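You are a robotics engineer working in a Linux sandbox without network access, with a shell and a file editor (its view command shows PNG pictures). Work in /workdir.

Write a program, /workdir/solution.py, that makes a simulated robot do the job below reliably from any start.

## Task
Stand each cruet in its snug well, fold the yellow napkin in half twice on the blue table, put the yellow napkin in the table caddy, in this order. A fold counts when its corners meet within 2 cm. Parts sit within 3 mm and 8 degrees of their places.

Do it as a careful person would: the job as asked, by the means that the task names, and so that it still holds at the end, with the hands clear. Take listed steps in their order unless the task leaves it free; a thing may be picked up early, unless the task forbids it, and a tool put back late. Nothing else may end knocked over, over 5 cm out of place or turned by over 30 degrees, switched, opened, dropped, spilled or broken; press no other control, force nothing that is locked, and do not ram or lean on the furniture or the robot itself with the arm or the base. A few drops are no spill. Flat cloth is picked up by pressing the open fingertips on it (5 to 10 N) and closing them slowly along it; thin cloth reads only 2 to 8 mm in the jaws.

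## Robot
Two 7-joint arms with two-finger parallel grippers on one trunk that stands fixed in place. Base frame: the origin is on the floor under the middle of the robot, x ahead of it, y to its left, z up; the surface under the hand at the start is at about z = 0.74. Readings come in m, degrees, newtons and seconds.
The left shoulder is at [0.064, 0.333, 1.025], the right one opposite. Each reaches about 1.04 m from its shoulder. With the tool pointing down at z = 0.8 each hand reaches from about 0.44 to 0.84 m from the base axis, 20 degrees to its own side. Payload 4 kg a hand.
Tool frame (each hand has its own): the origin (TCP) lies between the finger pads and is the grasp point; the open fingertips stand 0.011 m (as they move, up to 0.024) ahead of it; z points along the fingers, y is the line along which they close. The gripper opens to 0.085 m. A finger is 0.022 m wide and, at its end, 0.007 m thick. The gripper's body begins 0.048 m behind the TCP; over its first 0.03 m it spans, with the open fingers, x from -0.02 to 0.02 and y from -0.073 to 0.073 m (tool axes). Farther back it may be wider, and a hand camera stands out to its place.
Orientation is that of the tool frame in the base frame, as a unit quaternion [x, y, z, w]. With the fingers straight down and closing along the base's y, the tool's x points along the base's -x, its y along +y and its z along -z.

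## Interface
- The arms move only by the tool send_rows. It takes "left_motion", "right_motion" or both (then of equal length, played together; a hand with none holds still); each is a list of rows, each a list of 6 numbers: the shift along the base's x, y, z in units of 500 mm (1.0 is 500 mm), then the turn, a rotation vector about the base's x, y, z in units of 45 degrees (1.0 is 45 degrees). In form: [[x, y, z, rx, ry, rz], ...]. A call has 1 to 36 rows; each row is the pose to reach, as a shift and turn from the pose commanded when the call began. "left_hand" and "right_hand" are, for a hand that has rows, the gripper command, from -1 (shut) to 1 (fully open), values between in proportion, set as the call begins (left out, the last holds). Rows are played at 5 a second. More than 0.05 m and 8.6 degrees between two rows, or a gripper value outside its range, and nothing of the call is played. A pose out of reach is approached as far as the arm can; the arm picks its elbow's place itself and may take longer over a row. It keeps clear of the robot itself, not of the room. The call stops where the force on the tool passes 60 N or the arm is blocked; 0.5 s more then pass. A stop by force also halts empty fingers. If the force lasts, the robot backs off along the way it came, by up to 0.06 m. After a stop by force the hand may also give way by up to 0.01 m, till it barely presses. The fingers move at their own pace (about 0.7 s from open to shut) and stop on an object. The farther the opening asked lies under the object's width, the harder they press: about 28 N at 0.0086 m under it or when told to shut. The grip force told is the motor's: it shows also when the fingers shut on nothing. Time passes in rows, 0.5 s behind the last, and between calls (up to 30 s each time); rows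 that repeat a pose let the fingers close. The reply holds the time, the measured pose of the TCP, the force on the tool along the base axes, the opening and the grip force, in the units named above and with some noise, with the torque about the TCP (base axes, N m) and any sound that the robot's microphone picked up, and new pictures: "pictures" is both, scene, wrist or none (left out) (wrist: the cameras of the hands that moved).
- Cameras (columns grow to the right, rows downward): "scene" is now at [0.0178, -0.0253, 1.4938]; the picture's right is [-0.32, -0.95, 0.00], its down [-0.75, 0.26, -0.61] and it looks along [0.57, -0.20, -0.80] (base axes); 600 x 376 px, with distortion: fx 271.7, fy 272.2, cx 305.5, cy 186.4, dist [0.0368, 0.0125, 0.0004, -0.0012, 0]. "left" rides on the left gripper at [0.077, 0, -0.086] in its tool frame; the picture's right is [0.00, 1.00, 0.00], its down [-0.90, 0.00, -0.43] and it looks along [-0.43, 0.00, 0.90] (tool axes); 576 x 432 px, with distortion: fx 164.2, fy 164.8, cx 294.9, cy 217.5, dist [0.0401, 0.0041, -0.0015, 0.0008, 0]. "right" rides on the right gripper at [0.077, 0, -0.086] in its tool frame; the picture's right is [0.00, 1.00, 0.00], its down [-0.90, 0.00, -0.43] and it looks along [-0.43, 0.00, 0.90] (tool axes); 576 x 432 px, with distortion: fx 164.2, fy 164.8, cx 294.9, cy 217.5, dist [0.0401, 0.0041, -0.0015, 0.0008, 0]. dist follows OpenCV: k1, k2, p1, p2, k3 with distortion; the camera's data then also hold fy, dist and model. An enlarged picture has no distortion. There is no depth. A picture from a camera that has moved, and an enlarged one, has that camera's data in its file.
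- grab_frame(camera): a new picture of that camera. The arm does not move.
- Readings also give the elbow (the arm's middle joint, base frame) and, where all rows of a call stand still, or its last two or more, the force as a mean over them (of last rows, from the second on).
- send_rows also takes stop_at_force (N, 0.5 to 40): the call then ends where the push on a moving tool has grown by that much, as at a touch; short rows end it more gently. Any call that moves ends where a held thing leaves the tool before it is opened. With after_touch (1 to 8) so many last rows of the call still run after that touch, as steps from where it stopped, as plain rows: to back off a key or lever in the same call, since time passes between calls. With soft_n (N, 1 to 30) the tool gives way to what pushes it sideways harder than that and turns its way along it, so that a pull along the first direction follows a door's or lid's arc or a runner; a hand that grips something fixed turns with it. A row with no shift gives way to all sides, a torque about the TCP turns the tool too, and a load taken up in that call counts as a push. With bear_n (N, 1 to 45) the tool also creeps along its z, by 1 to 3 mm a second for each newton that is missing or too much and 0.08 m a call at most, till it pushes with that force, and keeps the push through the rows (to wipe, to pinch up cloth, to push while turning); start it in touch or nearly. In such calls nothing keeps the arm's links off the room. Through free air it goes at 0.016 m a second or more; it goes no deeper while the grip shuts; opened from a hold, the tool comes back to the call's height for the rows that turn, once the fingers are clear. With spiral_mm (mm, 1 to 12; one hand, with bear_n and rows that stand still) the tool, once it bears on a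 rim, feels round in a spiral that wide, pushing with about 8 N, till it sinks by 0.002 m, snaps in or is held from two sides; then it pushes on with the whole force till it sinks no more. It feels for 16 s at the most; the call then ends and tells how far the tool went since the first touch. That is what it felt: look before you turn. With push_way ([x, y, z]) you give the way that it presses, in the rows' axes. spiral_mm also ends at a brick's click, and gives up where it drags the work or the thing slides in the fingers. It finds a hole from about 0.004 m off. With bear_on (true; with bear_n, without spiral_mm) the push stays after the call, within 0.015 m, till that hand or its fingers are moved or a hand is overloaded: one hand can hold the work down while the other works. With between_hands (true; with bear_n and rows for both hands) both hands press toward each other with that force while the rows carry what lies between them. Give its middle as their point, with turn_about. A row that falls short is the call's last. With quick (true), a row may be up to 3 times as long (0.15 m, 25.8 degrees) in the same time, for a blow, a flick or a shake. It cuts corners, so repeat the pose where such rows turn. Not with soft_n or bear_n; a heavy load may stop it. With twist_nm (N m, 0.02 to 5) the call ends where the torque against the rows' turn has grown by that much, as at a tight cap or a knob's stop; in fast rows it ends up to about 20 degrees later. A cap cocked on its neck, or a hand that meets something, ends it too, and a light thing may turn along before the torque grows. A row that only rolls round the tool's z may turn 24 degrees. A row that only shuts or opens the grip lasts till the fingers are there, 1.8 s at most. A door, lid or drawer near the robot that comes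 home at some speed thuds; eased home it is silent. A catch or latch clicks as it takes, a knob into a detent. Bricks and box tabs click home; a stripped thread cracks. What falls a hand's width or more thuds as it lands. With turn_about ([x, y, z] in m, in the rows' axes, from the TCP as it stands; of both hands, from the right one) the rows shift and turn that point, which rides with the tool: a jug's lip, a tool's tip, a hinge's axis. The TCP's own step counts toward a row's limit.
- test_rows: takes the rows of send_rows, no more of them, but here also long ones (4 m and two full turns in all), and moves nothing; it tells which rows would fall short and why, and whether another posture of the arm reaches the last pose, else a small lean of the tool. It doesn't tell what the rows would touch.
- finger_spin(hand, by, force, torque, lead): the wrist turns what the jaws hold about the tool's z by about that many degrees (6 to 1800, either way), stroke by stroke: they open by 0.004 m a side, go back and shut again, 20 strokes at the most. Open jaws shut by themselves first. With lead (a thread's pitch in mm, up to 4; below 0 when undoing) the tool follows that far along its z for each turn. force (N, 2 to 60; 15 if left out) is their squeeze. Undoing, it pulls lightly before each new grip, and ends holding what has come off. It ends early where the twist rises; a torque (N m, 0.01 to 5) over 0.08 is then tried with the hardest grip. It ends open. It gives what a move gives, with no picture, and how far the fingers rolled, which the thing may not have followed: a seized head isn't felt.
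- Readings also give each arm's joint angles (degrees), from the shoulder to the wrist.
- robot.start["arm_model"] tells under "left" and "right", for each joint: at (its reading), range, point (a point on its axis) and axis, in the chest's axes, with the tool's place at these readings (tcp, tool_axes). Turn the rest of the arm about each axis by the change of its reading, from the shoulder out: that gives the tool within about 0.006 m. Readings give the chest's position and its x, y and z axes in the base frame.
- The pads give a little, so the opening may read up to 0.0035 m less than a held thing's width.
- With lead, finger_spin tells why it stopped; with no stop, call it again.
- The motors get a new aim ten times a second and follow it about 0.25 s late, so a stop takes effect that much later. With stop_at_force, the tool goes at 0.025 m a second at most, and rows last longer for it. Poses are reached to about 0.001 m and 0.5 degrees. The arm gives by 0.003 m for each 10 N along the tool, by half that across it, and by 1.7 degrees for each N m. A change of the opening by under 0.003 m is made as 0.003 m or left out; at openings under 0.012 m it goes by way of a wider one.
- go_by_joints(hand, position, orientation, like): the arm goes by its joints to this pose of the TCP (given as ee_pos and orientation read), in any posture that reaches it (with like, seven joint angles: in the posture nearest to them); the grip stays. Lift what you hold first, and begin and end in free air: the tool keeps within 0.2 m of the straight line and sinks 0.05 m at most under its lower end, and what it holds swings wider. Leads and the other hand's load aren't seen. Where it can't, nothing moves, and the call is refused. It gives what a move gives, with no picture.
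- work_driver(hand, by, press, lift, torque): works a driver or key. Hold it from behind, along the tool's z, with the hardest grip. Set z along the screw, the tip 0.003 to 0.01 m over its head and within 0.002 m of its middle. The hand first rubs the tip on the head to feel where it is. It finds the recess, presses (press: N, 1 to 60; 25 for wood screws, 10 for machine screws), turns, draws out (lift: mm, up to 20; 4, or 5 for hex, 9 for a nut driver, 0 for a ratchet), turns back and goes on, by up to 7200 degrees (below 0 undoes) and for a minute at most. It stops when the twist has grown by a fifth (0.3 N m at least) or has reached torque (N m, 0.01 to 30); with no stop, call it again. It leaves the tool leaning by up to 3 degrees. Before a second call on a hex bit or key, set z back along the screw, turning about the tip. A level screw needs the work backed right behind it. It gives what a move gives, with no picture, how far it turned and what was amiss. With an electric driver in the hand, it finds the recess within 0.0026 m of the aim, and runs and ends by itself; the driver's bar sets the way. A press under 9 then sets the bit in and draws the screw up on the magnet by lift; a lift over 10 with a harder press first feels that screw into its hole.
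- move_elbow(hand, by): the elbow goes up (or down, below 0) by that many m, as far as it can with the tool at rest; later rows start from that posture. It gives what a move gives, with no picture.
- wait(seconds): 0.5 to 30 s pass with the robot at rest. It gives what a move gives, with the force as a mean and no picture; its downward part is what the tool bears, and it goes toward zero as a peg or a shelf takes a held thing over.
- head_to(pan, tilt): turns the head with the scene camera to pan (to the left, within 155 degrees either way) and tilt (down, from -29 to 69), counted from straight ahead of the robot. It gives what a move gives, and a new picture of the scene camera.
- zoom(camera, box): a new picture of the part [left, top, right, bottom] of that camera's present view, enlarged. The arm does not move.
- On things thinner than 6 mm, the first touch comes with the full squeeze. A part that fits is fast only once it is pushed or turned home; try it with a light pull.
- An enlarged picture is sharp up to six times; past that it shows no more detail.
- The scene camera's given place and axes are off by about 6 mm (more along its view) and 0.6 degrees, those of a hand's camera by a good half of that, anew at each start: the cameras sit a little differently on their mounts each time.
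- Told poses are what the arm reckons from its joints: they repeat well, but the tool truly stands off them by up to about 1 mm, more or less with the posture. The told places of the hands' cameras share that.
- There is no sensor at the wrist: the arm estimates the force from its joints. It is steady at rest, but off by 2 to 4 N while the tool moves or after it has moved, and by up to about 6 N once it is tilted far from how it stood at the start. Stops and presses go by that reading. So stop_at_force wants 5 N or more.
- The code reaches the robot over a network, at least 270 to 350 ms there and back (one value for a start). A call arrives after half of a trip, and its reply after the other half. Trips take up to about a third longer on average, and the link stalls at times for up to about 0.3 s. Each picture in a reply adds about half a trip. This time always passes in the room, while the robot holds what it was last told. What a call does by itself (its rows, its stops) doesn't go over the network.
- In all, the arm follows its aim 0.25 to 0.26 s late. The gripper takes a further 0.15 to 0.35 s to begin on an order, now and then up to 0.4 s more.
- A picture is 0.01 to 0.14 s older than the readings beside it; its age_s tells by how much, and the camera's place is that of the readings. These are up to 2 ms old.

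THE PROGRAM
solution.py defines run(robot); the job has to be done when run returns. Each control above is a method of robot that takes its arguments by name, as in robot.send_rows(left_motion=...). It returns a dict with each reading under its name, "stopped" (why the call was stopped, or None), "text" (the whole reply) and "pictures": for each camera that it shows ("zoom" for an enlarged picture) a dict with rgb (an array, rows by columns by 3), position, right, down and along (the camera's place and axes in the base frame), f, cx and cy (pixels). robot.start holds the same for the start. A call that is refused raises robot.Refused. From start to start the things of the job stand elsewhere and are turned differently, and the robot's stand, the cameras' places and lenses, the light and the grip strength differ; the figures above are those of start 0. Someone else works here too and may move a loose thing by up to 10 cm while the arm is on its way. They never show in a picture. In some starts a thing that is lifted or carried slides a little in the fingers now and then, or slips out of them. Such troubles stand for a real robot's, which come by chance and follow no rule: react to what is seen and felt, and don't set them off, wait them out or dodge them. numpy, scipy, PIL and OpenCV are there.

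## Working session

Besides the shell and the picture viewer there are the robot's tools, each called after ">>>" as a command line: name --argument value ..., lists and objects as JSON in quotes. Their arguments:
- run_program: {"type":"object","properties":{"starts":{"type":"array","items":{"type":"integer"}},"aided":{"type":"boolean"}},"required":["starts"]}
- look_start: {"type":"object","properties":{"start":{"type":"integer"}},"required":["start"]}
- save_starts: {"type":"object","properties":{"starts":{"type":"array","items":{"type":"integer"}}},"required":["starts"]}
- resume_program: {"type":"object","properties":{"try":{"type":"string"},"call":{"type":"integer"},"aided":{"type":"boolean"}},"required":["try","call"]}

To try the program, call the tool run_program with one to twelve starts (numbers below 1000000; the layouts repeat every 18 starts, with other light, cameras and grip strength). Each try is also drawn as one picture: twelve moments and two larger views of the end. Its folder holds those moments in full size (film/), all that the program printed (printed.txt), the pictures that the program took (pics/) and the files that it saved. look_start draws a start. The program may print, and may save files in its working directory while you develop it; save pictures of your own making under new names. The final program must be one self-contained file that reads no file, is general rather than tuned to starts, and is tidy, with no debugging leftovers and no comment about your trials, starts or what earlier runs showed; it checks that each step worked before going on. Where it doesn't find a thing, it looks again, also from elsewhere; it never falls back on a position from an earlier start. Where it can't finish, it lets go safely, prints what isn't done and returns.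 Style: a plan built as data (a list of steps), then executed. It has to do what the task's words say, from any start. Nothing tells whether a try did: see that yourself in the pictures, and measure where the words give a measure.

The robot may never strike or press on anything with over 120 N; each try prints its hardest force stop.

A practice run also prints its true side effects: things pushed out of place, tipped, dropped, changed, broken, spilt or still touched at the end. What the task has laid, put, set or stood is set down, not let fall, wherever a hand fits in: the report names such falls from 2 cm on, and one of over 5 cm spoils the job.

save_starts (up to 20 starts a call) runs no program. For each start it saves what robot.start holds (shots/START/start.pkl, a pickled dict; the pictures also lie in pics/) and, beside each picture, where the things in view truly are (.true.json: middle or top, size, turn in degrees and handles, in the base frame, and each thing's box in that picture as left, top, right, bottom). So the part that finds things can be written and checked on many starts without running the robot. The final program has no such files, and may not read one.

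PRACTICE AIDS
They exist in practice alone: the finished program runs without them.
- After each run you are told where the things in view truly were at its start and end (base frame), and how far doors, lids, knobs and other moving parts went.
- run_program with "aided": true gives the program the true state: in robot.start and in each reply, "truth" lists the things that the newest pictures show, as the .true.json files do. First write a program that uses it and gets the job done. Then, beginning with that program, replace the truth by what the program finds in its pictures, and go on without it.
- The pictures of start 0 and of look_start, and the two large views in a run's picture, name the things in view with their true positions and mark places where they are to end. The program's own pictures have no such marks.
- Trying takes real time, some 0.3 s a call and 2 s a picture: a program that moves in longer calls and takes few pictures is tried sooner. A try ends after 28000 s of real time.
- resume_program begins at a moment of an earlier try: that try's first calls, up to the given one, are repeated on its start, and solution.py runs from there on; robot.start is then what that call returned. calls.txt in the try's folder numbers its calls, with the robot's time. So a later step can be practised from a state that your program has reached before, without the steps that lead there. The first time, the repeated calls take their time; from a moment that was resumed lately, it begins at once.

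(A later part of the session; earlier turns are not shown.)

```bash
cd /workdir; cat src/cruets.py
```

```text
# ---------------------------------------------------------------- what is known, and looking

PARKED = {"left": (np.array([0.32, 0.42, 1.10]), tool(20, 0)), "right": (np.array([0.33, -0.72, 1.08]), tool(-50, 0))}
TRAY_FLOOR = 0.746


class Job:
    """The robot and what it has found out about the table."""

    def __init__(self, robot):
        self.rig = Rig(robot)
        self.table = None
        self.caddy = None
        self.stances = {}
        self.seated = set()
        self.last_seen = []
        self.held = None
        self.edge = None
        self.head_edge = None
        self.lane = None
        self.hold = None

    def on_table(self, point):
        """How far inside the table's outline a point lies."""
        return cv2.pointPolygonTest(self.table, (float(point[0]), float(point[1])), True)

    def standing(self, cruet):
        return Stance(self.caddy.well(cruet), UP) if cruet in self.seated else self.stances[cruet]

    def posts(self, but=None):
        """The cruets as upright cylinders: rows of x, y, radius and height of the top."""
        return np.array([post for cruet in self.stances if cruet != but
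                         for post in posts_of(cruet, self.standing(cruet))]).reshape(-1, 4)


def posts_of(cruet, stance):
    corners = profile(cruet)[2:-1]
    if stance.axis[2] < 0.7:
        return [(*(stance.foot + stance.axis * h)[:2], cruet.diameter / 2, stance.foot[2] + cruet.diameter / 2)
                for h in np.arange(0.005, cruet.height, 0.01)]
    steps = [(r, h) for low, high in zip(corners, corners[1:]) for r, h in np.linspace(low, high, 3)]
    return [(*stance.foot[:2], r, stance.foot[2] + h) for r, h in steps]


def park(job, *hands):
    for hand in hands:
        if not job.rig.arrived(hand, PARKED[hand], 0.03):
            job.rig.swing(hand, PARKED[hand])


def view_table(job):
    """The head camera's picture of the whole table, with both arms out of the way."""
    park(job, *HANDS)
    DEV.tag = "table"  #dbg
    return job.rig.look("scene", at_height(job.table.mean(0), TABLE_Z), 0.6)


def find_table(job):
    park(job, *HANDS)
    for pan in (0, -45, 45):
        job.rig.turn_head(heading(pan) * 0.7 + UP * TABLE_Z)
        DEV.tag = "room"  #dbg
        job.table = spot_table(job.rig.look("scene", heading(pan) * 0.7 + UP * TABLE_Z, 2.0))
        if job.table is not None:
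            job.rig.turn_head(at_height((job.table.min(0) + job.table.max(0)) / 2, TABLE_Z) * [0.85, 1, 1])
            outline_now = spot_table(view_table(job))
            job.table = job.table if outline_now is None else outline_now
            return
    raise Failure("no blue table is in sight")


def find_caddy(job):
    """Find the caddy roughly, with the head camera."""
    yaws = np.arange(0, 360, 3) if job.caddy is None else job.caddy.yaw + np.arange(-45, 46, 2)
    caddy, score = spot_caddy(view_table(job), Chart(job.table.min(0) - 0.1, job.table.max(0) + 0.1, 0.003), yaws)
    DEV.log("caddy", caddy, score)  #dbg
    if score < 0.7:
        raise Failure("the caddy is not in sight")
    job.caddy = caddy


def view_wells(job, tilt=45, roll=180, distance=0.26):
    middle = job.caddy.point(0, WELL_ROW, CADDY_TOP)
    job.rig.swing("right", viewpoint(middle, distance, job.rig.arms["right"].bearing(middle), tilt, roll))
    DEV.tag = "wells"  #dbg
    return job.rig.look("right", middle, 0.17)


def measure_wells(job):
    """Look at the wells from four sides, for the caddy's place and the right camera's true mounting."""
    find_caddy(job)
    job.rig.camera_errors["right"] = np.zeros(6)
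    views = [view_wells(job, *angles) for angles in ((45, 100, 0.28), (58, 180, 0.36), (45, 260, 0.28), (40, 180, 0.28))]
    guess, _ = spot_caddy(views[-1], Chart.around(job.caddy, 0.2, 0.002), job.caddy.yaw + np.arange(-6, 7, 1.5))
    caddy, error, share = fit_caddy(views, guess, CRUETS, True, (0.005, 0.005, 0.003, 0.002, 0.001))
    DEV.log("calibrated", caddy, error * 1000, share)  #dbg
    if share < 0.55:
        raise Failure("the views of the wells do not agree")
    job.caddy, job.rig.camera_errors["right"] = caddy, error


def track_caddy(job, view, cruet):
    """Bring the caddy's place up to date from a close view; tells whether the cruet's well was seen."""
    for wide in (False, True):
        guess = job.caddy
        if wide:
            guess, _ = spot_caddy(view, Chart.around(guess, 0.3, 0.002), guess.yaw + np.arange(-20, 21, 1.5))
        caddy = fit_caddy([view], guess, CRUETS)[0]
        caddy, _, share = fit_caddy([view], caddy, [cruet], spans=(0.001,))
        DEV.log("track", wide, np.array(caddy) - job.caddy, share)  #dbg
        if share > 0.5:
            job.caddy = caddy
            return True
    return False


def ground_under(views, cruet, foot):
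    """The height of what a cruet stands on: the blue table, or else a tray."""
    ring = at_height(foot, TABLE_Z) + heading(np.arange(0, 360, 15)) * (cruet.diameter / 2 + 0.003)
    blue = np.mean([blueness(sample(view.rgb, view.pixels(ring)[None])) > 0.05 for view in views])
    return TABLE_Z if blue > 0.25 else TRAY_FLOOR


def survey(job, cruets, spot):
    """Look at a spot from three sides with the right hand, and note which of the cruets are there."""
    rig, spot = job.rig, at_height(spot, 0.77)
    views = []
    for turn, tilt in ((-40, 28), (0, 15), (40, 28)):
        rig.swing("right", viewpoint(spot, 0.36, rig.arms["right"].bearing(spot) + turn, tilt))
        DEV.tag = "survey"  #dbg
        views.append(rig.look("right", spot, 0.22))
    matches = [(score, cruet, stance) for cruet in cruets
               for score, stance in spot_cruet(views, cruet, Chart.around(spot, 0.23, 0.002), TABLE_Z + 0.004)]
    for score, cruet, stance in sorted(matches, key=lambda match: -match[0]):
        crowded = any(norm(job.standing(other).foot - stance.foot) < (other.diameter + cruet.diameter) / 2
                      for other in job.stances)
        if cruet in job.stances or crowded or score < 0.55 or job.on_table(stance.foot) < -0.02:
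            continue
        foot = at_height(stance.foot, ground_under(views, cruet, stance.foot))
        stance, share = fit_cruet(views, cruet, Stance(foot, UP), (0.003, 0.003, 0.0002), 0.02)
        DEV.log("found", cruet.name, round(score, 2), stance.foot, round(share, 2), DEV.off(cruet, stance))  #dbg
        if share > 0.55:
            job.stances[cruet] = stance


def find_cruets(job, spots=()):
    """Find all cruets whose place is not known: first at the given spots, then where the head sees a likeness."""
    spots, searched = list(spots), []
    for _ in range(4):
        missing = [cruet for cruet in CRUETS if cruet not in job.stances]
        if not missing:
            return
        if not spots:
            view, chart = view_table(job), Chart(job.table.min(0), job.table.max(0), 0.003)
            hints = [[stance.foot for _, stance in spot_cruet([view], cruet, chart, TABLE_Z, count=12)
                      if all(norm((stance.foot - old)[:2]) > 0.1 for old in searched)] for cruet in missing]
            hints = np.array([places[0] for places in hints if places])
            if not len(hints):
                break
            hints = hints[norm(hints - hints[norm(hints[:, None] - hints).sum(1).argmin()]) < 0.3]
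            spots = [(hints.min(0) + hints.max(0)) / 2]
        searched.append(spots.pop(0))
        survey(job, missing, searched[-1])
    missing = [cruet.name for cruet in CRUETS if cruet not in job.stances]
    if missing:
        raise Failure("not found: " + ", ".join(missing))


# ---------------------------------------------------------------- standing the cruets in their wells

GRASP_HEIGHT = 0.048
PICK_PLAY, PLACE_PLAY = 0.014, 0.006
Carry = namedtuple("Carry", "merit room tilt pick_yaw place_yaw")


def hand_spheres(gap):
    """The hand as spheres in the tool frame: rows of x, y, z and radius."""
    half, tip = gap / 2, tip_reach(gap)
    links = ((0.007, 0.004, 0.004, 0.005), (0.007, 0.004, 0.014, 0.005), (0.007, 0.004, 0.024, 0.005),
             (0.005, 0.007, 0.034, 0.009), (0.009, 0.008, 0.047, 0.011), (0.004, 0.022, 0.050, 0.010))
    finger = [(side * x, half + y, tip - back, r) for x, y, back, r in links for side in (1, -1)]
    finger += [(0, half / 2 + 0.042, -0.058, 0.013), (0, 0.058, -0.08, 0.014)]
    body = [(0, 0, z, 0.04) for z in (-0.10, -0.13)] + [(0, 0, z, 0.048) for z in (-0.17, -0.21, -0.26, -0.31)]
    camera = [(0.08, y, -0.10, 0.03) for y in (-0.02, 0, 0.02)]
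    return np.array(finger + [(x, -y, z, r) for x, y, z, r in finger] + body + camera)


def clearance(pose, spheres, posts):
    """The least distance between spheres that ride on the tool and upright cylinders."""
    if not len(posts):
        return 1.0
    centres = (pose[0] + pose[1].apply(spheres[:, :3]))[:, None]
    beside, above = norm(centres[..., :2] - posts[:, :2]) - posts[:, 2], centres[..., 2] - posts[:, 3]
    distance = np.hypot(np.maximum(beside, 0), np.maximum(above, 0)) + np.minimum(np.maximum(beside, above), 0)
    return float((distance - spheres[:, 3:]).min())


def best_heading(arm, point, tilt, gap, posts):
    """The roomiest way to reach a point at this tilt, as (merit, room, yaw)."""
    spheres, options = hand_spheres(gap), []
    for turn in range(-80, 81, 10):
        yaw = arm.bearing(point) + turn
        if 0.30 < arm.stretch((point, tool(yaw, tilt))) < WRIST_REACH - 0.005:
            room = clearance((point, tool(yaw, tilt)), spheres, posts)
            options.append((min(room, 0.012) - abs(turn) * 3e-5, room, yaw))
    for merit, room, yaw in sorted(options, reverse=True):
        postures = [arm.solve((point + UP * lift, tool(yaw, tilt))) for lift in (0, 0.12)]
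        if all(joints is not None for joints in postures):
            straight_wrist = max(0, 25 - min(joints[5] for joints in postures))
            return merit - 1e-4 * straight_wrist, room, yaw
    return -1.0, -1.0, 0.0


def plan_carry(job, cruet):
    """The tilt and the two headings that leave the hand most room at the cruet and at its well."""
    arm, posts, options = job.rig.arms["right"], job.posts(cruet), []
    for tilt in range(30 if cruet.necked else 14, 56, 8):
        pick = best_heading(arm, job.stances[cruet].foot + UP * GRASP_HEIGHT, tilt, cruet.diameter + PICK_PLAY, posts)
        place = best_heading(arm, job.caddy.well(cruet) + UP * GRASP_HEIGHT, tilt, cruet.diameter + PLACE_PLAY, posts)
        merit = min(pick[0], place[0]) + 0.3 * max(pick[0], place[0]) - tilt * 2e-5
        options.append(Carry(merit, min(pick[1], place[1]), tilt, pick[2], place[2]))
    return max(options)


def next_cruet(job):
    """Narrow ones first, so that no tall one stands beside the next well, unless one is hemmed in."""
    rooms = {}
    for cruet in CRUETS:
        if cruet not in job.seated and max(rooms.values(), default=0) < 0.005:
            rooms[cruet] = plan_carry(job, cruet).room
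    return max(rooms, key=rooms.get)


def sight_cruet(job, cruet, stance, within):
    """Look for a cruet within some distance of where it should stand; returns its stance or None."""
    view = job.rig.look("right", stance.foot + UP * cruet.height / 2, 0.07 + within)
    for score, match in spot_cruet([view], cruet, Chart.around(stance.foot, within, 0.001), stance.foot[2], count=2):
        match, share = fit_cruet([view], cruet, match, (0.003, 0.003, 0.0001), 0.02)
        DEV.log("sight", cruet.name, round(score, 2), round(share, 2), (match.foot - stance.foot) * 1000, DEV.off(cruet, match))  #dbg
        if score > 0.4 and share > 0.6:
            return match
    return None


def refit_cruet(job, cruet, stance):
    """The cruet's exact stance from right above it, or None if it is not there."""
    view = job.rig.look("right", stance.foot + UP * cruet.height * 0.7, 0.05)
    match, share = fit_cruet([view], cruet, stance, (0.003, 0.003, 0.0001), 0.02, (0.004, 0.003, 0.002, 0.001))
    DEV.log("refit", cruet.name, round(share, 2), (match.foot - stance.foot) * 1000, DEV.off(cruet, match))  #dbg
    return match if share > 0.5 and norm(match.foot - stance.foot) < 0.006 else None


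def lose(job, cruet, spot, why):
    """Note that a cruet has to be looked for, and give up this attempt."""
    job.stances.pop(cruet, None)
    job.held, job.last_seen = None, [spot]
    raise Failure(f"the {cruet.name} cruet {why}")


def pick_cruet(job, cruet):
    """Grasp a standing cruet, and note where its foot is from the TCP, in tool axes."""
    rig, stance = job.rig, job.stances[cruet]
    carry = plan_carry(job, cruet)
    DEV.log("PLAN", cruet.name, carry); DEV.tag = cruet.name + "_hover"  #dbg
    if carry.room < -0.002:
        raise Failure(f"there is no room for the hand at the {cruet.name} cruet")
    turn = tool(carry.pick_yaw, carry.tilt)
    rig.swing("right", viewpoint(stance.foot + UP * 0.03, 0.30, carry.pick_yaw, min(carry.tilt, 25)))
    rig.grip("right", FULL_GAP)
    stance = sight_cruet(job, cruet, stance, 0.01) or lose(job, cruet, stance.foot, "is no longer where it stood")
    over = (stance.foot + UP * (cruet.height + 0.03), turn)
    rig.move("right", raised(over, 0.90), over, grip=cruet.diameter + PICK_PLAY)
    DEV.tag = cruet.name + "_near"  #dbg
    if not rig.arrived("right", over):
        raise Failure(f"the hand does not get over the {cruet.name} cruet")
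    stance = refit_cruet(job, cruet, stance) or lose(job, cruet, stance.foot, "is no longer where it stood")
    job.stances[cruet] = stance
    grasp = (stance.foot + UP * GRASP_HEIGHT, turn)
    rig.move("right", raised(grasp, over[0][2]), grasp, step=0.02, stop_at_force=9)
    DEV.tag = cruet.name + "_open"  #dbg
    if not rig.arrived("right", grasp) or refit_cruet(job, cruet, stance) is None:
        lose(job, cruet, stance.foot, "is not between the fingers")
    rig.grip("right", 0.0)
    if abs(rig.gap("right") - cruet.diameter + 0.0007) > 0.002:
        gap = rig.gap("right")
        rig.grip("right", cruet.diameter + PICK_PLAY)
        lose(job, cruet, stance.foot, f"was not grasped: the fingers read {gap * 1000:.0f} mm")
    DEV.tag = cruet.name + "_held"  #dbg
    stance = refit_cruet(job, cruet, stance) or stance
    p, r = rig.pose("right")
    job.held = cruet, r.inv().apply(stance.foot - p)
    return carry


def holds(job, cruet):
    return job.rig.gap("right") > cruet.diameter - 0.005


def carry_cruet(job, cruet, goal):
    """Take the held cruet to above `goal`, no higher than the other cruets make it necessary."""
    rig, start, posts = job.rig, job.rig.pose("right"), job.posts(cruet)
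    load = np.r_[start[1].inv().apply(UP * (cruet.diameter / 2 - GRASP_HEIGHT - 0.015)), cruet.diameter / 2]
    spheres, turn = np.vstack([hand_spheres(cruet.diameter), load]), (goal[1] * start[1].inv()).as_rotvec()
    for z in np.arange(0.86, 0.95, 0.01):
        way = [(at_height(start[0] + (goal[0] - start[0]) * s, z), Rotation.from_rotvec(turn * s) * start[1])
               for s in np.linspace(0, 1, 40)]
        if min(clearance(pose, spheres, posts) for pose in way) > 0.008:
            break
    stopped = rig.move("right", way[0], way[-1], step=0.035, hold=2)
    if stopped:
        rig.call("wait", seconds=1.0)
    if not holds(job, cruet):
        lose(job, cruet, rig.pose("right")[0], "slipped out of the fingers")
    if not rig.arrived("right", way[-1], 0.01):
        rig.swing("right", way[-1])


def lower_cruet(job, cruet, foot, turn, offset):
    """Lower the held cruet until it bears; returns how far above `foot` it stopped, but for any slide."""
    rig, goal = job.rig, foot - turn.apply(offset)
    rig.move("right", (at_height(goal, rig.pose("right")[0][2]), turn), (goal + UP * 0.045, turn), step=0.03, hold=2)
    drift = at_height(rig.pose("right")[0] - goal, 0)
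    if norm(drift) > 0.003:
        raise Failure(f"the hand does not get the {cruet.name} cruet over its place")
    rig.move("right", (goal + UP * 0.04, turn), (goal - UP * 0.004, turn), step=0.01, stop_at_force=9)
    return rig.pose("right")[0][2] - goal[2]


def release_cruet(job, cruet):
    job.rig.grip("right", cruet.diameter + PLACE_PLAY)
    job.held = None
    job.rig.move("right", raised(job.rig.pose("right"), CADDY_FLOOR + cruet.height + 0.05), step=0.03, hold=0)


def insert_cruet(job, cruet, carry, offset):
    """Bring the held cruet to its well and push it home; tells whether it went in."""
    rig, turn = job.rig, tool(carry.place_yaw, carry.tilt)
    for back in (0.07, 0.12, 0.04, 0.10):
        before = job.caddy.well(cruet)
        carry_cruet(job, cruet, (before - heading(carry.place_yaw) * (back + 0.002 * max(0, 40 - carry.tilt)), turn))
        DEV.tag = cruet.name + "_well"  #dbg
        if track_caddy(job, rig.look("right", at_height(before, CADDY_TOP), 0.09 if back == 0.07 else 0.2), cruet):
            if norm(job.caddy.well(cruet) - before) < 0.02:
                break
    else:
        return False
    well = job.caddy.well(cruet)
    left = lower_cruet(job, cruet, well, turn, offset)
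    DEV.log("LOWERED", cruet.name, round(left, 4))  #dbg
    down = dict(hold=2, bear_n=10, push_way=[0, 0, -1])
    if left > 0.0155:
        rig.shift("right", np.zeros(3), spiral_mm=5, **down)
    elif left > 0.002:
        rig.shift("right", np.zeros(3), soft_n=4, **dict(down, hold=8))
    p, r = rig.pose("right")
    DEV.log("SEAT", cruet.name, (p + r.apply(offset) - well) * 1000)  #dbg
    if not holds(job, cruet):
        lose(job, cruet, p, "slipped out of the fingers")
    stands_at = (p + r.apply(offset))[2] - well[2]
    return stands_at < 0.0155 or left - stands_at > 0.012


def set_cruet_aside(job):
    """Stand the held cruet on the caddy's floor, from where it can be grasped afresh."""
    cruet, offset = job.held
    spot, turn = job.caddy.point(0, -0.02, CADDY_FLOOR), job.rig.pose("right")[1]
    carry_cruet(job, cruet, (spot, turn))
    lower_cruet(job, cruet, spot, turn, offset)
    release_cruet(job, cruet)
    job.stances[cruet] = Stance(spot, UP)
    find_caddy(job)


def stand_next_cruet(job):
    rig = job.rig
    find_cruets(job, job.last_seen)
    cruet = next_cruet(job)
    carry = pick_cruet(job, cruet)
    if not insert_cruet(job, cruet, carry, job.held[1]):
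        raise Failure(f"the {cruet.name} cruet did not go into its well")
    p, r = rig.pose("right")
    stance = Stance(at_height(p + r.apply(job.held[1]), CADDY_FLOOR), UP)
    release_cruet(job, cruet)
    rig.move("right", raised(viewpoint(stance.foot + UP * 0.04, 0.22, carry.place_yaw, 32), 0.90), grip=FULL_GAP)
    DEV.tag = cruet.name + "_stood"  #dbg
    if sight_cruet(job, cruet, stance, 0.005) is None:
        lose(job, cruet, stance.foot, "is not seen in its well")
    job.seated.add(cruet)
```

```bash
cd /workdir; cat src/sight.py src/dev.py src/main.py
```

```text
# ---------------------------------------------------------------- edges

def tones(view):
    """The picture on a square-root scale, where edges in light and in shade weigh alike."""
    return cv2.GaussianBlur(np.sqrt(view.rgb.astype(np.float32) + 8), (0, 0), 0.9)


def find_edges(view, image, points, normals, span):
    """Search along each normal for an edge: any change of colour, or in one channel a darkening.

    Returns the pixels found, the normals in the picture scaled to metres, and which are clear.
    """
    steps = np.linspace(-span, span, 41)
    lines = view.pixels(points[:, None] + normals[:, None] * steps[:, None])
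    across = (lines[:, -1] - lines[:, 0]) / (2 * span)
    slope = np.gradient(sample(image, lines), axis=1)
    slope = (norm(slope) if slope.ndim == 3 else -slope) / (norm(across)[:, None] * (steps[1] - steps[0]))
    slope = ndimage.gaussian_filter1d(slope, 1.0, axis=1)
    best = (slope * (1 - 0.5 * (steps / span) ** 2)).argmax(1)
    rows = np.arange(len(points))
    clear = view.inside(lines).all(1) & (slope[rows, best] > 0.12) & (best > 1) & (best < len(steps) - 2)
    tangent = view.pixels(points + 1e-4 * np.cross(normals, unit(points - view.origin))) - view.pixels(points)
    square = unit(tangent[:, ::-1] * [1, -1])
    return lines[rows, best], square * norm(points - view.origin)[:, None] / view.focal, clear


def settle(misses, start, expected, spread):
    """Robust least squares on edge distances, with the result expected within `spread`."""
    def weighted(x):
        d = misses(x) / 0.0004
        return np.r_[d / (1 + d * d / 2) ** 0.35, (x - expected) / spread]
    return least_squares(weighted, start, x_scale=spread, max_nfev=25).x


# ---------------------------------------------------------------- the cruets

Cruet = namedtuple("Cruet", "name diameter height necked colour well")
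CRUETS = (Cruet("herb", 0.021, 0.060, False, (62, 95, 45), 0.1225),
          Cruet("pepper", 0.026, 0.066, False, (55, 44, 35), 0.085),
          Cruet("salt", 0.031, 0.072, False, (190, 175, 160), 0.0425),
          Cruet("mustard", 0.036, 0.060, False, (125, 66, 33), -0.005),
          Cruet("vinegar", 0.041, 0.095, True, (115, 40, 35), -0.0575),
          Cruet("oil", 0.046, 0.105, True, (190, 138, 38), -0.115))
STEEL, CORK = (185, 183, 182), (210, 155, 95)
Stance = namedtuple("Stance", "foot axis")


def profile(cruet):
    """Radius and height of the corners of a cruet's side, from the foot up."""
    r, h = cruet.diameter / 2, cruet.height
    top = [(r, h - 0.052), (0.008, h - 0.030), (0.008, h - 0.004), (0.0045, h)] if cruet.necked else [(r, h - 0.005), (0.003, h)]
    return np.array([(0, 0), (r, 0), *top, (0, h)])


def outline(cruet, stance, eye, spacing=0.003):
    """Points on the edges of a cruet as seen from `eye`, with normals square to the line of sight."""
    to_eye = eye - stance.foot
    rise = to_eye @ stance.axis
    ahead = unit(to_eye - rise * stance.axis + 1e-9)
    aside, away = np.cross(stance.axis, ahead), to_eye @ ahead
    corners = profile(cruet)
    faces = unit(np.diff(corners, axis=0)[:, ::-1] * [1, -1])
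    marks = []
    for low, high, (out, up) in zip(corners[1:-2], corners[2:-1], faces[1:-1]):
        for r, h in np.linspace(low, high, int(norm(high - low) / spacing) + 2)[1:-1]:
            cosine = (r - up / out * (rise - h)) / max(away, 1e-6)
            if abs(cosine) < 1:
                marks += [(r, h, side * np.arccos(cosine), out, up) for side in (1, -1)]
    for i, ((r, h), below, above) in enumerate(zip(corners[1:-1], faces[:-1], faces[1:])):
        if below[0] * above[1] - below[1] * above[0] <= 0:
            continue
        for angle in np.linspace(-np.pi, np.pi, int(2 * np.pi * r / spacing), endpoint=False):
            sight = np.array([away * np.cos(angle) - r, rise - h])
            cap_rim = i == 1 and not cruet.necked and above @ sight > 0
            if cap_rim or (below @ sight) * (above @ sight) < 0:
                marks.append((r, h, angle, *unit(sight[::-1] * [1, -1])))
    r, h, angle, out, up = np.array(marks).T[..., None]
    radial = np.cos(angle) * ahead + np.sin(angle) * aside
    return stance.foot + r * radial + h * stance.axis, out * radial + up * stance.axis


def edge_field(view):
    """Edge direction as a doubled angle, its length near 1 on clear edges and near 0 elsewhere."""
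    image = tones(view)
    dx, dy = (cv2.Sobel(image, -1, *order, scale=1 / 8) for order in ((1, 0), (0, 1)))
    xx, yy, xy = (cv2.GaussianBlur((a * b).sum(-1), (0, 0), 0.8) for a, b in ((dx, dx), (dy, dy), (dx, dy)))
    return np.dstack([xx - yy, 2 * xy]) / (xx + yy + 0.3 ** 2)[..., None]


def outline_scores(view, field, cruet, stance, shifts):
    """How well the outline lies on edges of the picture, for each shift of the cruet."""
    points, normals = outline(cruet, stance, view.origin, 0.005)
    along = view.pixels(points + 1e-4 * np.cross(normals, unit(points - view.origin))) - view.pixels(points)
    angle = 2 * np.arctan2(along[:, 0], -along[:, 1])
    pixels = view.pixels(points + shifts[:, None])
    agree = (sample(field, pixels) * np.stack([np.cos(angle), np.sin(angle)], -1)).sum(-1)
    return np.where(view.inside(pixels), agree, 0).mean(1)


def likeness(rgb, colour):
    """1 where a colour is met, falling toward 0 with a different tint or a very different brightness."""
    seen, wanted = rgb.astype(float) + 8, np.array(colour) + 8.0
    tint = seen / seen.sum(-1, keepdims=True) - wanted / wanted.sum()
    return np.exp(-(norm(tint) / 0.09) ** 2 - (np.log(seen.max(-1) / wanted.max()) / 0.8) ** 2)


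def colour_scores(view, cruet, stance, shifts):
    """How well body and stopper show their colours, for each shift of the cruet."""
    to_eye = view.origin - stance.foot
    ahead = unit(to_eye - (to_eye @ stance.axis) * stance.axis + 1e-9)
    around = Rotation.from_rotvec(np.radians([-35, 0, 35])[:, None] * stance.axis).apply(ahead)
    r, h = cruet.diameter / 2, cruet.height
    body = [(r, 0.03), (0.7 * r, h - 0.042)] if cruet.necked else [(r, 0.015), (r, 0.033)]
    stopper = [(0.007, h - 0.004)] if cruet.necked else [(0.8 * r, h - 0.004)]
    scores = []
    for marks, colour in ((body, cruet.colour), (stopper, CORK if cruet.necked else STEEL)):
        points = np.vstack([stance.foot + around * out + stance.axis * up for out, up in marks])
        pixels = view.pixels(points + shifts[:, None])
        scores.append((likeness(sample(view.rgb, pixels), colour) * view.inside(pixels)).mean(1))
    return 0.6 * scores[0] + 0.4 * scores[1]


def match_scores(views, fields, cruet, stance, shifts):
    return np.mean([outline_scores(view, field, cruet, stance, shifts) + 0.5 * colour_scores(view, cruet, stance, shifts)
                    for view, field in zip(views, fields)], 0)


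def spot_cruet(views, cruet, chart, z, axes=(UP,), count=4):
    """The best matches on the chart for a cruet with its foot at height z, as (score, stance)."""
    views = [view.coarse(at_height(chart.xy.mean((0, 1)), z), 0.0009) for view in views]
    fields, block, matches = [edge_field(view) for view in views], int(0.07 / chart.cell), []
    bare = np.all([blueness(chart.draw(view, z + 0.02)[0]) > 0.1 for view in views], 0)
    for axis in axes:
        scores = np.zeros(bare.shape)
        for i, j in np.ndindex(*(-(-np.array(bare.shape) // block))):
            part = np.s_[i * block:(i + 1) * block, j * block:(j + 1) * block]
            if bare[part].all():
                continue
            middle = chart.xy[part].mean((0, 1))
            shifts = np.pad((chart.xy[part] - middle).reshape(-1, 2), ((0, 0), (0, 1)))
            stance = Stance(at_height(middle, z), axis)
            scores[part] = match_scores(views, fields, cruet, stance, shifts).reshape(scores[part].shape)
        peaks = np.argwhere((scores == ndimage.maximum_filter(scores, int(0.02 / chart.cell))) & (scores > 0.3))
        matches += [(scores[tuple(index)], Stance(chart.place(index, z), axis)) for index in peaks]
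    return sorted(matches, key=lambda match: -match[0])[:count]


def fit_cruet(views, cruet, stance, shift_spread, lean_spread, spans=(0.003, 0.002, 0.001)):
    """Move a cruet's outline onto the edges in the views; returns its stance and the share matched."""
    views = [view.coarse(stance.foot, 0.0004) for view in views]
    images, pivot = [tones(view) for view in views], cruet.height / 2
    middle, sideways = stance.foot + stance.axis * pivot, np.linalg.svd(stance.axis[None])[2][1:]
    spread = np.r_[shift_spread, np.radians([lean_spread, lean_spread])]

    def carried(x, points):
        return middle + x[:3] + Rotation.from_rotvec(x[3:] @ sideways).apply(points - middle)

    def stance_at(x):
        foot, above = carried(x, np.array([stance.foot, stance.foot + stance.axis]))
        return Stance(foot, above - foot)

    x = np.zeros(5)
    for span in spans:
        found, total = [], 0
        for view, image in zip(views, images):
            points, normals = outline(cruet, stance_at(x), view.origin, 0.002)
            pixels, squares, clear = find_edges(view, image, points, normals, span)
            rest = middle + Rotation.from_rotvec(-x[3:] @ sideways).apply(points - middle - x[:3])
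            found.append((view, rest[clear], pixels[clear], squares[clear]))
            total += len(points)

        def misses(x):
            return np.concatenate([((view.pixels(carried(x, rest)) - pixels) * squares).sum(1)
                                   for view, rest, pixels, squares in found if len(rest)] + [[1.0]])
        x = settle(misses, x, np.zeros(5), spread)
    return stance_at(x), float(np.sum(np.abs(misses(x)) < 0.0005)) / total


# ---------------------------------------------------------------- the caddy

CADDY_SIDE, CADDY_TOP, CADDY_FLOOR = 0.30, 0.767, 0.747
WELL_ROW, WELL_LIP = 0.114, 0.0053


class Caddy(namedtuple("Caddy", "x y yaw")):
    """The caddy's middle, and the direction of its row of wells from the widest to the narrowest."""

    def point(self, along, across, z):
        along, across = np.asarray(along, float)[..., None], np.asarray(across, float)[..., None]
        return np.array([self.x, self.y, z]) + along * heading(self.yaw) + across * heading(self.yaw + 90)

    def well(self, cruet):
        return self.point(cruet.well, WELL_ROW, CADDY_FLOOR)

    def lips(self, cruets):
        """Points on the outer edge of the steel lips of these cruets' wells, with their normals."""
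        normals = heading(self.yaw + np.arange(0, 360, 6))
        points = [at_height(self.well(c), CADDY_TOP) + normals * (c.diameter / 2 + WELL_LIP) for c in cruets]
        return np.vstack(points), np.tile(normals, (len(cruets), 1))


class Chart:
    """A level grid over the table, rows along x and columns along y."""

    def __init__(self, low, high, cell):
        self.low, self.cell = np.array(low[:2], float), cell
        self.xy = np.stack(np.meshgrid(*(np.arange(a, b, cell) for a, b in zip(low[:2], high[:2])), indexing="ij"), -1)

    @classmethod
    def around(cls, point, radius, cell):
        return cls(np.array(point[:2]) - radius, np.array(point[:2]) + radius, cell)

    def draw(self, view, z, image=None):
        """The picture laid on the plane at height z, and where it has anything to show."""
        pixels = view.pixels(np.dstack([self.xy, np.full(self.xy.shape[:2], z)]))
        return sample(view.rgb if image is None else image, pixels), view.inside(pixels)

    def place(self, index, z):
        return at_height(self.low + np.array(index) * self.cell, z)


def blueness(rgb):
    """Above 0 on the table top, well below 0 on wood, cork and the napkin's yellow."""
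    rgb = rgb.astype(np.float32)
    return (rgb[..., 2] - rgb[..., 0]) / (rgb[..., 2] + rgb[..., 0] + 20)


def steel(view):
    return tones(view).min(-1)


def spot_caddy(view, chart, yaws):
    """The best match for a wooden square on blue with a row of steel rings along one side."""
    rgb, seen = chart.draw(view, CADDY_TOP)
    wood = np.clip(-blueness(rgb) * 6, -1, 1) * seen
    bright = chart.draw(view, CADDY_TOP, steel(view))[0]
    thin = np.clip(bright - cv2.GaussianBlur(bright, (0, 0), 0.004 / chart.cell), -2, 2) * seen
    cells = int(0.24 / chart.cell)
    offsets = np.stack(np.mgrid[-cells:cells + 1, -cells:cells + 1], -1) * chart.cell
    best = (-np.inf, None)
    for yaw in yaws:
        along, across = offsets @ heading(yaw)[:2], offsets @ heading(yaw + 90)[:2]
        edge = np.maximum(np.abs(along), np.abs(across)) - CADDY_SIDE / 2
        square = np.where(np.abs(edge) < 0.015, -np.sign(edge), 0)
        rings = sum(np.exp(-((np.hypot(along - c.well, across - WELL_ROW) - c.diameter / 2 - 0.003) / 0.002) ** 2) for c in CRUETS)
        score = sum(cv2.filter2D(image.astype(np.float32), -1, kernel / np.abs(kernel).sum(), borderType=cv2.BORDER_CONSTANT)
                    for image, kernel in ((wood, square), (thin, rings)))
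        index = np.unravel_index(score.argmax(), score.shape)
        best = max(best, (score[index], Caddy(*chart.place(index, 0)[:2], float(yaw))))
    return best[1], best[0]


def fit_caddy(views, caddy, cruets, with_camera=False, spans=(0.004, 0.0025, 0.0015, 0.001)):
    """Move the wells' lips onto their edges in the views, if asked together with the camera's error.

    Returns the caddy, that error and the share of the edges matched in the worst view.
    """
    images = [steel(view) for view in views]
    start = x = np.r_[caddy, np.zeros(6)]
    spread = np.r_[0.01, 0.01, 3.0, np.array([0.002] * 3 + [0.003] * 3) * (1 if with_camera else 1e-4)]
    for span in spans:
        points, normals = Caddy(*x[:3]).lips(cruets)
        found = [find_edges(view.corrected(x[3:]), image, points, normals, span) for view, image in zip(views, images)]

        def by_view(x):
            lips = Caddy(*x[:3]).lips(cruets)[0]
            return [((view.corrected(x[3:]).pixels(lips) - pixels) * squares).sum(1)[clear]
                    for view, (pixels, squares, clear) in zip(views, found)]
        x = settle(lambda x: np.concatenate(by_view(x)), x, start, spread)
    shares = [np.sum(np.abs(d) < 0.0005) / max(view.inside(view.pixels(points)).sum(), 40) for view, d in zip(views, by_view(x))]
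    return Caddy(*x[:3]), x[3:], float(min(shares))


def spot_table(view):
    """The outline of the largest blue area at the height of the table, or None."""
    chart = Chart((0.1, -1.3), (1.5, 1.3), 0.005)
    rgb, seen = chart.draw(view, TABLE_Z)
    blue = (blueness(rgb) > 0.1) & seen
    blue &= rgb[..., 2] > 0.45 * np.median(rgb[..., 2][blue]) if blue.any() else False
    labels, count = ndimage.label(ndimage.binary_opening(blue, iterations=2))
    sizes = np.bincount(labels.ravel())[1:] * chart.cell ** 2
    if not count or sizes.max() < 0.15:
        return None
    return cv2.convexHull(chart.xy[labels == 1 + sizes.argmax()].astype(np.float32))[:, 0]

import pickle, os
np.set_printoptions(precision=4, suppress=True, linewidth=200)
class Dev:
    def __init__(s): s.f=None; s.T={}; s.n=0; s.tag=''; s.last=None
    def log(s,*a):
        if s.f is None: s.f=open('log.txt','w')
        print(*a,file=s.f,flush=True)
    def truth(s,r):
        for t in r.get('truth') or []:
            if 'centre' in t: s.T[t['name']]=t
    def off(s,c,st):
        t=s.T.get(c.name+' cruet')
        return '' if t is None else f"err {((st.foot+st.axis*c.height/2-t['centre'])*1000).round(1)}"
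    def called(s,rig,name,args,r):
        s.n+=1; s.truth(r)
        if name=='zoom':
            p=dict(r['pictures']['zoom']); p['rgb']=cv2.imencode('.png',p['rgb'][...,::-1])[1]
            pickle.dump(dict(pic=p,cam=args['camera'],tag=s.tag,err=rig.camera_errors[args['camera']].copy(),truth=r.get('truth'),
                state={k:v for k,v in rig.state.items() if k not in('pictures','text','truth','arm_model')}),open(f'v{s.n:03d}_{s.tag}.pkl','wb'))
            s.log(s.n,'zoom',args['camera'],s.tag); return
        hs=[h for h in HANDS if h+'_motion' in args or args.get('hand')==h]
        st=rig.state
        s.log(s.n,name,'t',st['time'],{k:v for k,v in args.items() if 'motion' not in k and k not in('position','orientation','like')},
              *[f"{h} {st[h+'_ee_pos']} F {st[h+'_contact_force']} gap {st[h+'_finger_gap']} q {[round(x) for x in st[h+'_joint angles']]}" for h in hs],'STOP '+r['stopped'] if r.get('stopped') else '')
        extra=[l for l in r.get('text','').split('\n') if l.strip() and not l.startswith(('left','right','time','chest','head','truth','stopped'))]
        if extra: s.log('     ',' | '.join(extra)[:400])
DEV=Dev()
def load_view(f,corrected=True):
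    d=pickle.load(open(f,'rb')); p=dict(d['pic']); p['rgb']=np.ascontiguousarray(cv2.imdecode(p['rgb'],1)[...,::-1])
    v=Rig.view_of(p); v=v.corrected(d['err']) if corrected else v
    v.d=d; return v
import re
def start_no(): return int(re.findall(r'start(\d+)', os.getcwd())[-1])
def mm(v): return (np.array(v) * 1000).round().astype(int).tolist()
def own(job):
    c = np.array(DEV.T['yellow napkin']['own_corners']); return np.c_[job.edge.place(c), c[:, 2] - 0.74]
def spread(c): return mm(max(norm(a - b) for a in c for b in c))
def _corners(job, c):
    if 'yellow napkin' not in DEV.T: return mm(c)
    return f"{mm(c)} true {mm(own(job))}"
def _snap(job, tag):
    if 'yellow napkin' not in DEV.T: return
    old = DEV.tag; DEV.tag = old + tag; job.rig.look('scene', job.edge.point((0.15, job.lane)), 0.3); DEV.tag = old; DEV.log('R', tag, mm(own(job)))
def _napkin(n):
    if not DEV.save: return
    im = np.ascontiguousarray(n.rgb[..., ::-1] * n.seen[..., None]); cv2.drawContours(im, cv2.findContours(n.mask.astype(np.uint8), 0, 1)[0], -1, (0, 0, 255), 1)
    im[60, ::4] = (0, 255, 0); cv2.imwrite(f'n{DEV.n:03d}_{DEV.tag}.jpg', im[::-1, ::-1])
DEV.corners = _corners; DEV.snap = _snap; DEV.mm = mm; DEV.napkin = _napkin; DEV.save = 'start' in os.getcwd()
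def _folded(job, n):
    t = ''
    if 'yellow napkin' in DEV.T:
        c = own(job); t = f"c1-c0 {mm(c[1] - c[0])} c2-c3 {mm(c[2] - c[3])}" + (f" c3-c0 {mm(c[3] - c[0])} spread {spread(c)}" if n.length < 0.3 else '')
    print('fold', mm([n.length, n.width]), t); DEV.log('R fold', mm([n.length, n.width]), t)
DEV.folded = _folded
DEV.options = {}


# ---------------------------------------------------------------- the plan

Step = namedtuple("Step", "goal action arguments attempts")


def build_plan():
    return [
        Step("find the blue table", find_table, (), 2),
        Step("find the caddy and its wells", measure_wells, (), 3),
        Step("find the cruets", find_cruets, (), 2),
        *(Step(f"stand cruet {number} of {len(CRUETS)} in its well", stand_next_cruet, (), 6)
          for number in range(1, len(CRUETS) + 1)),
        Step("find the napkin", find_napkin, (), 3),
        Step("fold the napkin in half", fold_once, (), 4),
        Step("check the first fold", check_fold, (FIRST_FOLD,), 2),
        Step("turn the folded napkin", turn_strip, (), 3),
        Step("fold the napkin in half again", fold_again, (), 4),
        Step("check the second fold", check_fold, (SECOND_FOLD,), 2),
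        Step("put the napkin in the caddy", put_in_caddy, (), 4),
        Step("check the napkin in the caddy", check_caddy, (), 2),
        Step("take the hands away", park, HANDS, 2),
    ]


def let_go(job):
    """Set down whatever the hands hold, and lift them clear of the table."""
    if job.hold is not None:
        job.hold.lay_back()
    if job.held is not None:
        set_cruet_aside(job)
    rise(job, HANDS)


def perform(job, step):
    """Try a step until it works or its attempts are used up; tells whether it worked."""
    troubles = (Failure, job.rig.robot.Refused)
    for _ in range(step.attempts):
        try:
            step.action(job, *step.arguments)
            return True
        except troubles as trouble:
            print(f"{step.goal}: {trouble}")
            DEV.log("R FAIL", step.goal, trouble)  #dbg
        try:
            let_go(job)
        except troubles as trouble:
            print(f"while letting go: {trouble}")
    return False


def run(robot):
    job, plan = Job(robot), build_plan()
    DEV.truth(robot.start)  #dbg
    for index, step in enumerate(plan):
        if not perform(job, step):
            print("Not done: " + "; ".join(left.goal for left in plan[index:]))
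            return
    print("Done: the cruets stand in their wells and the folded napkin lies in the caddy.")
```

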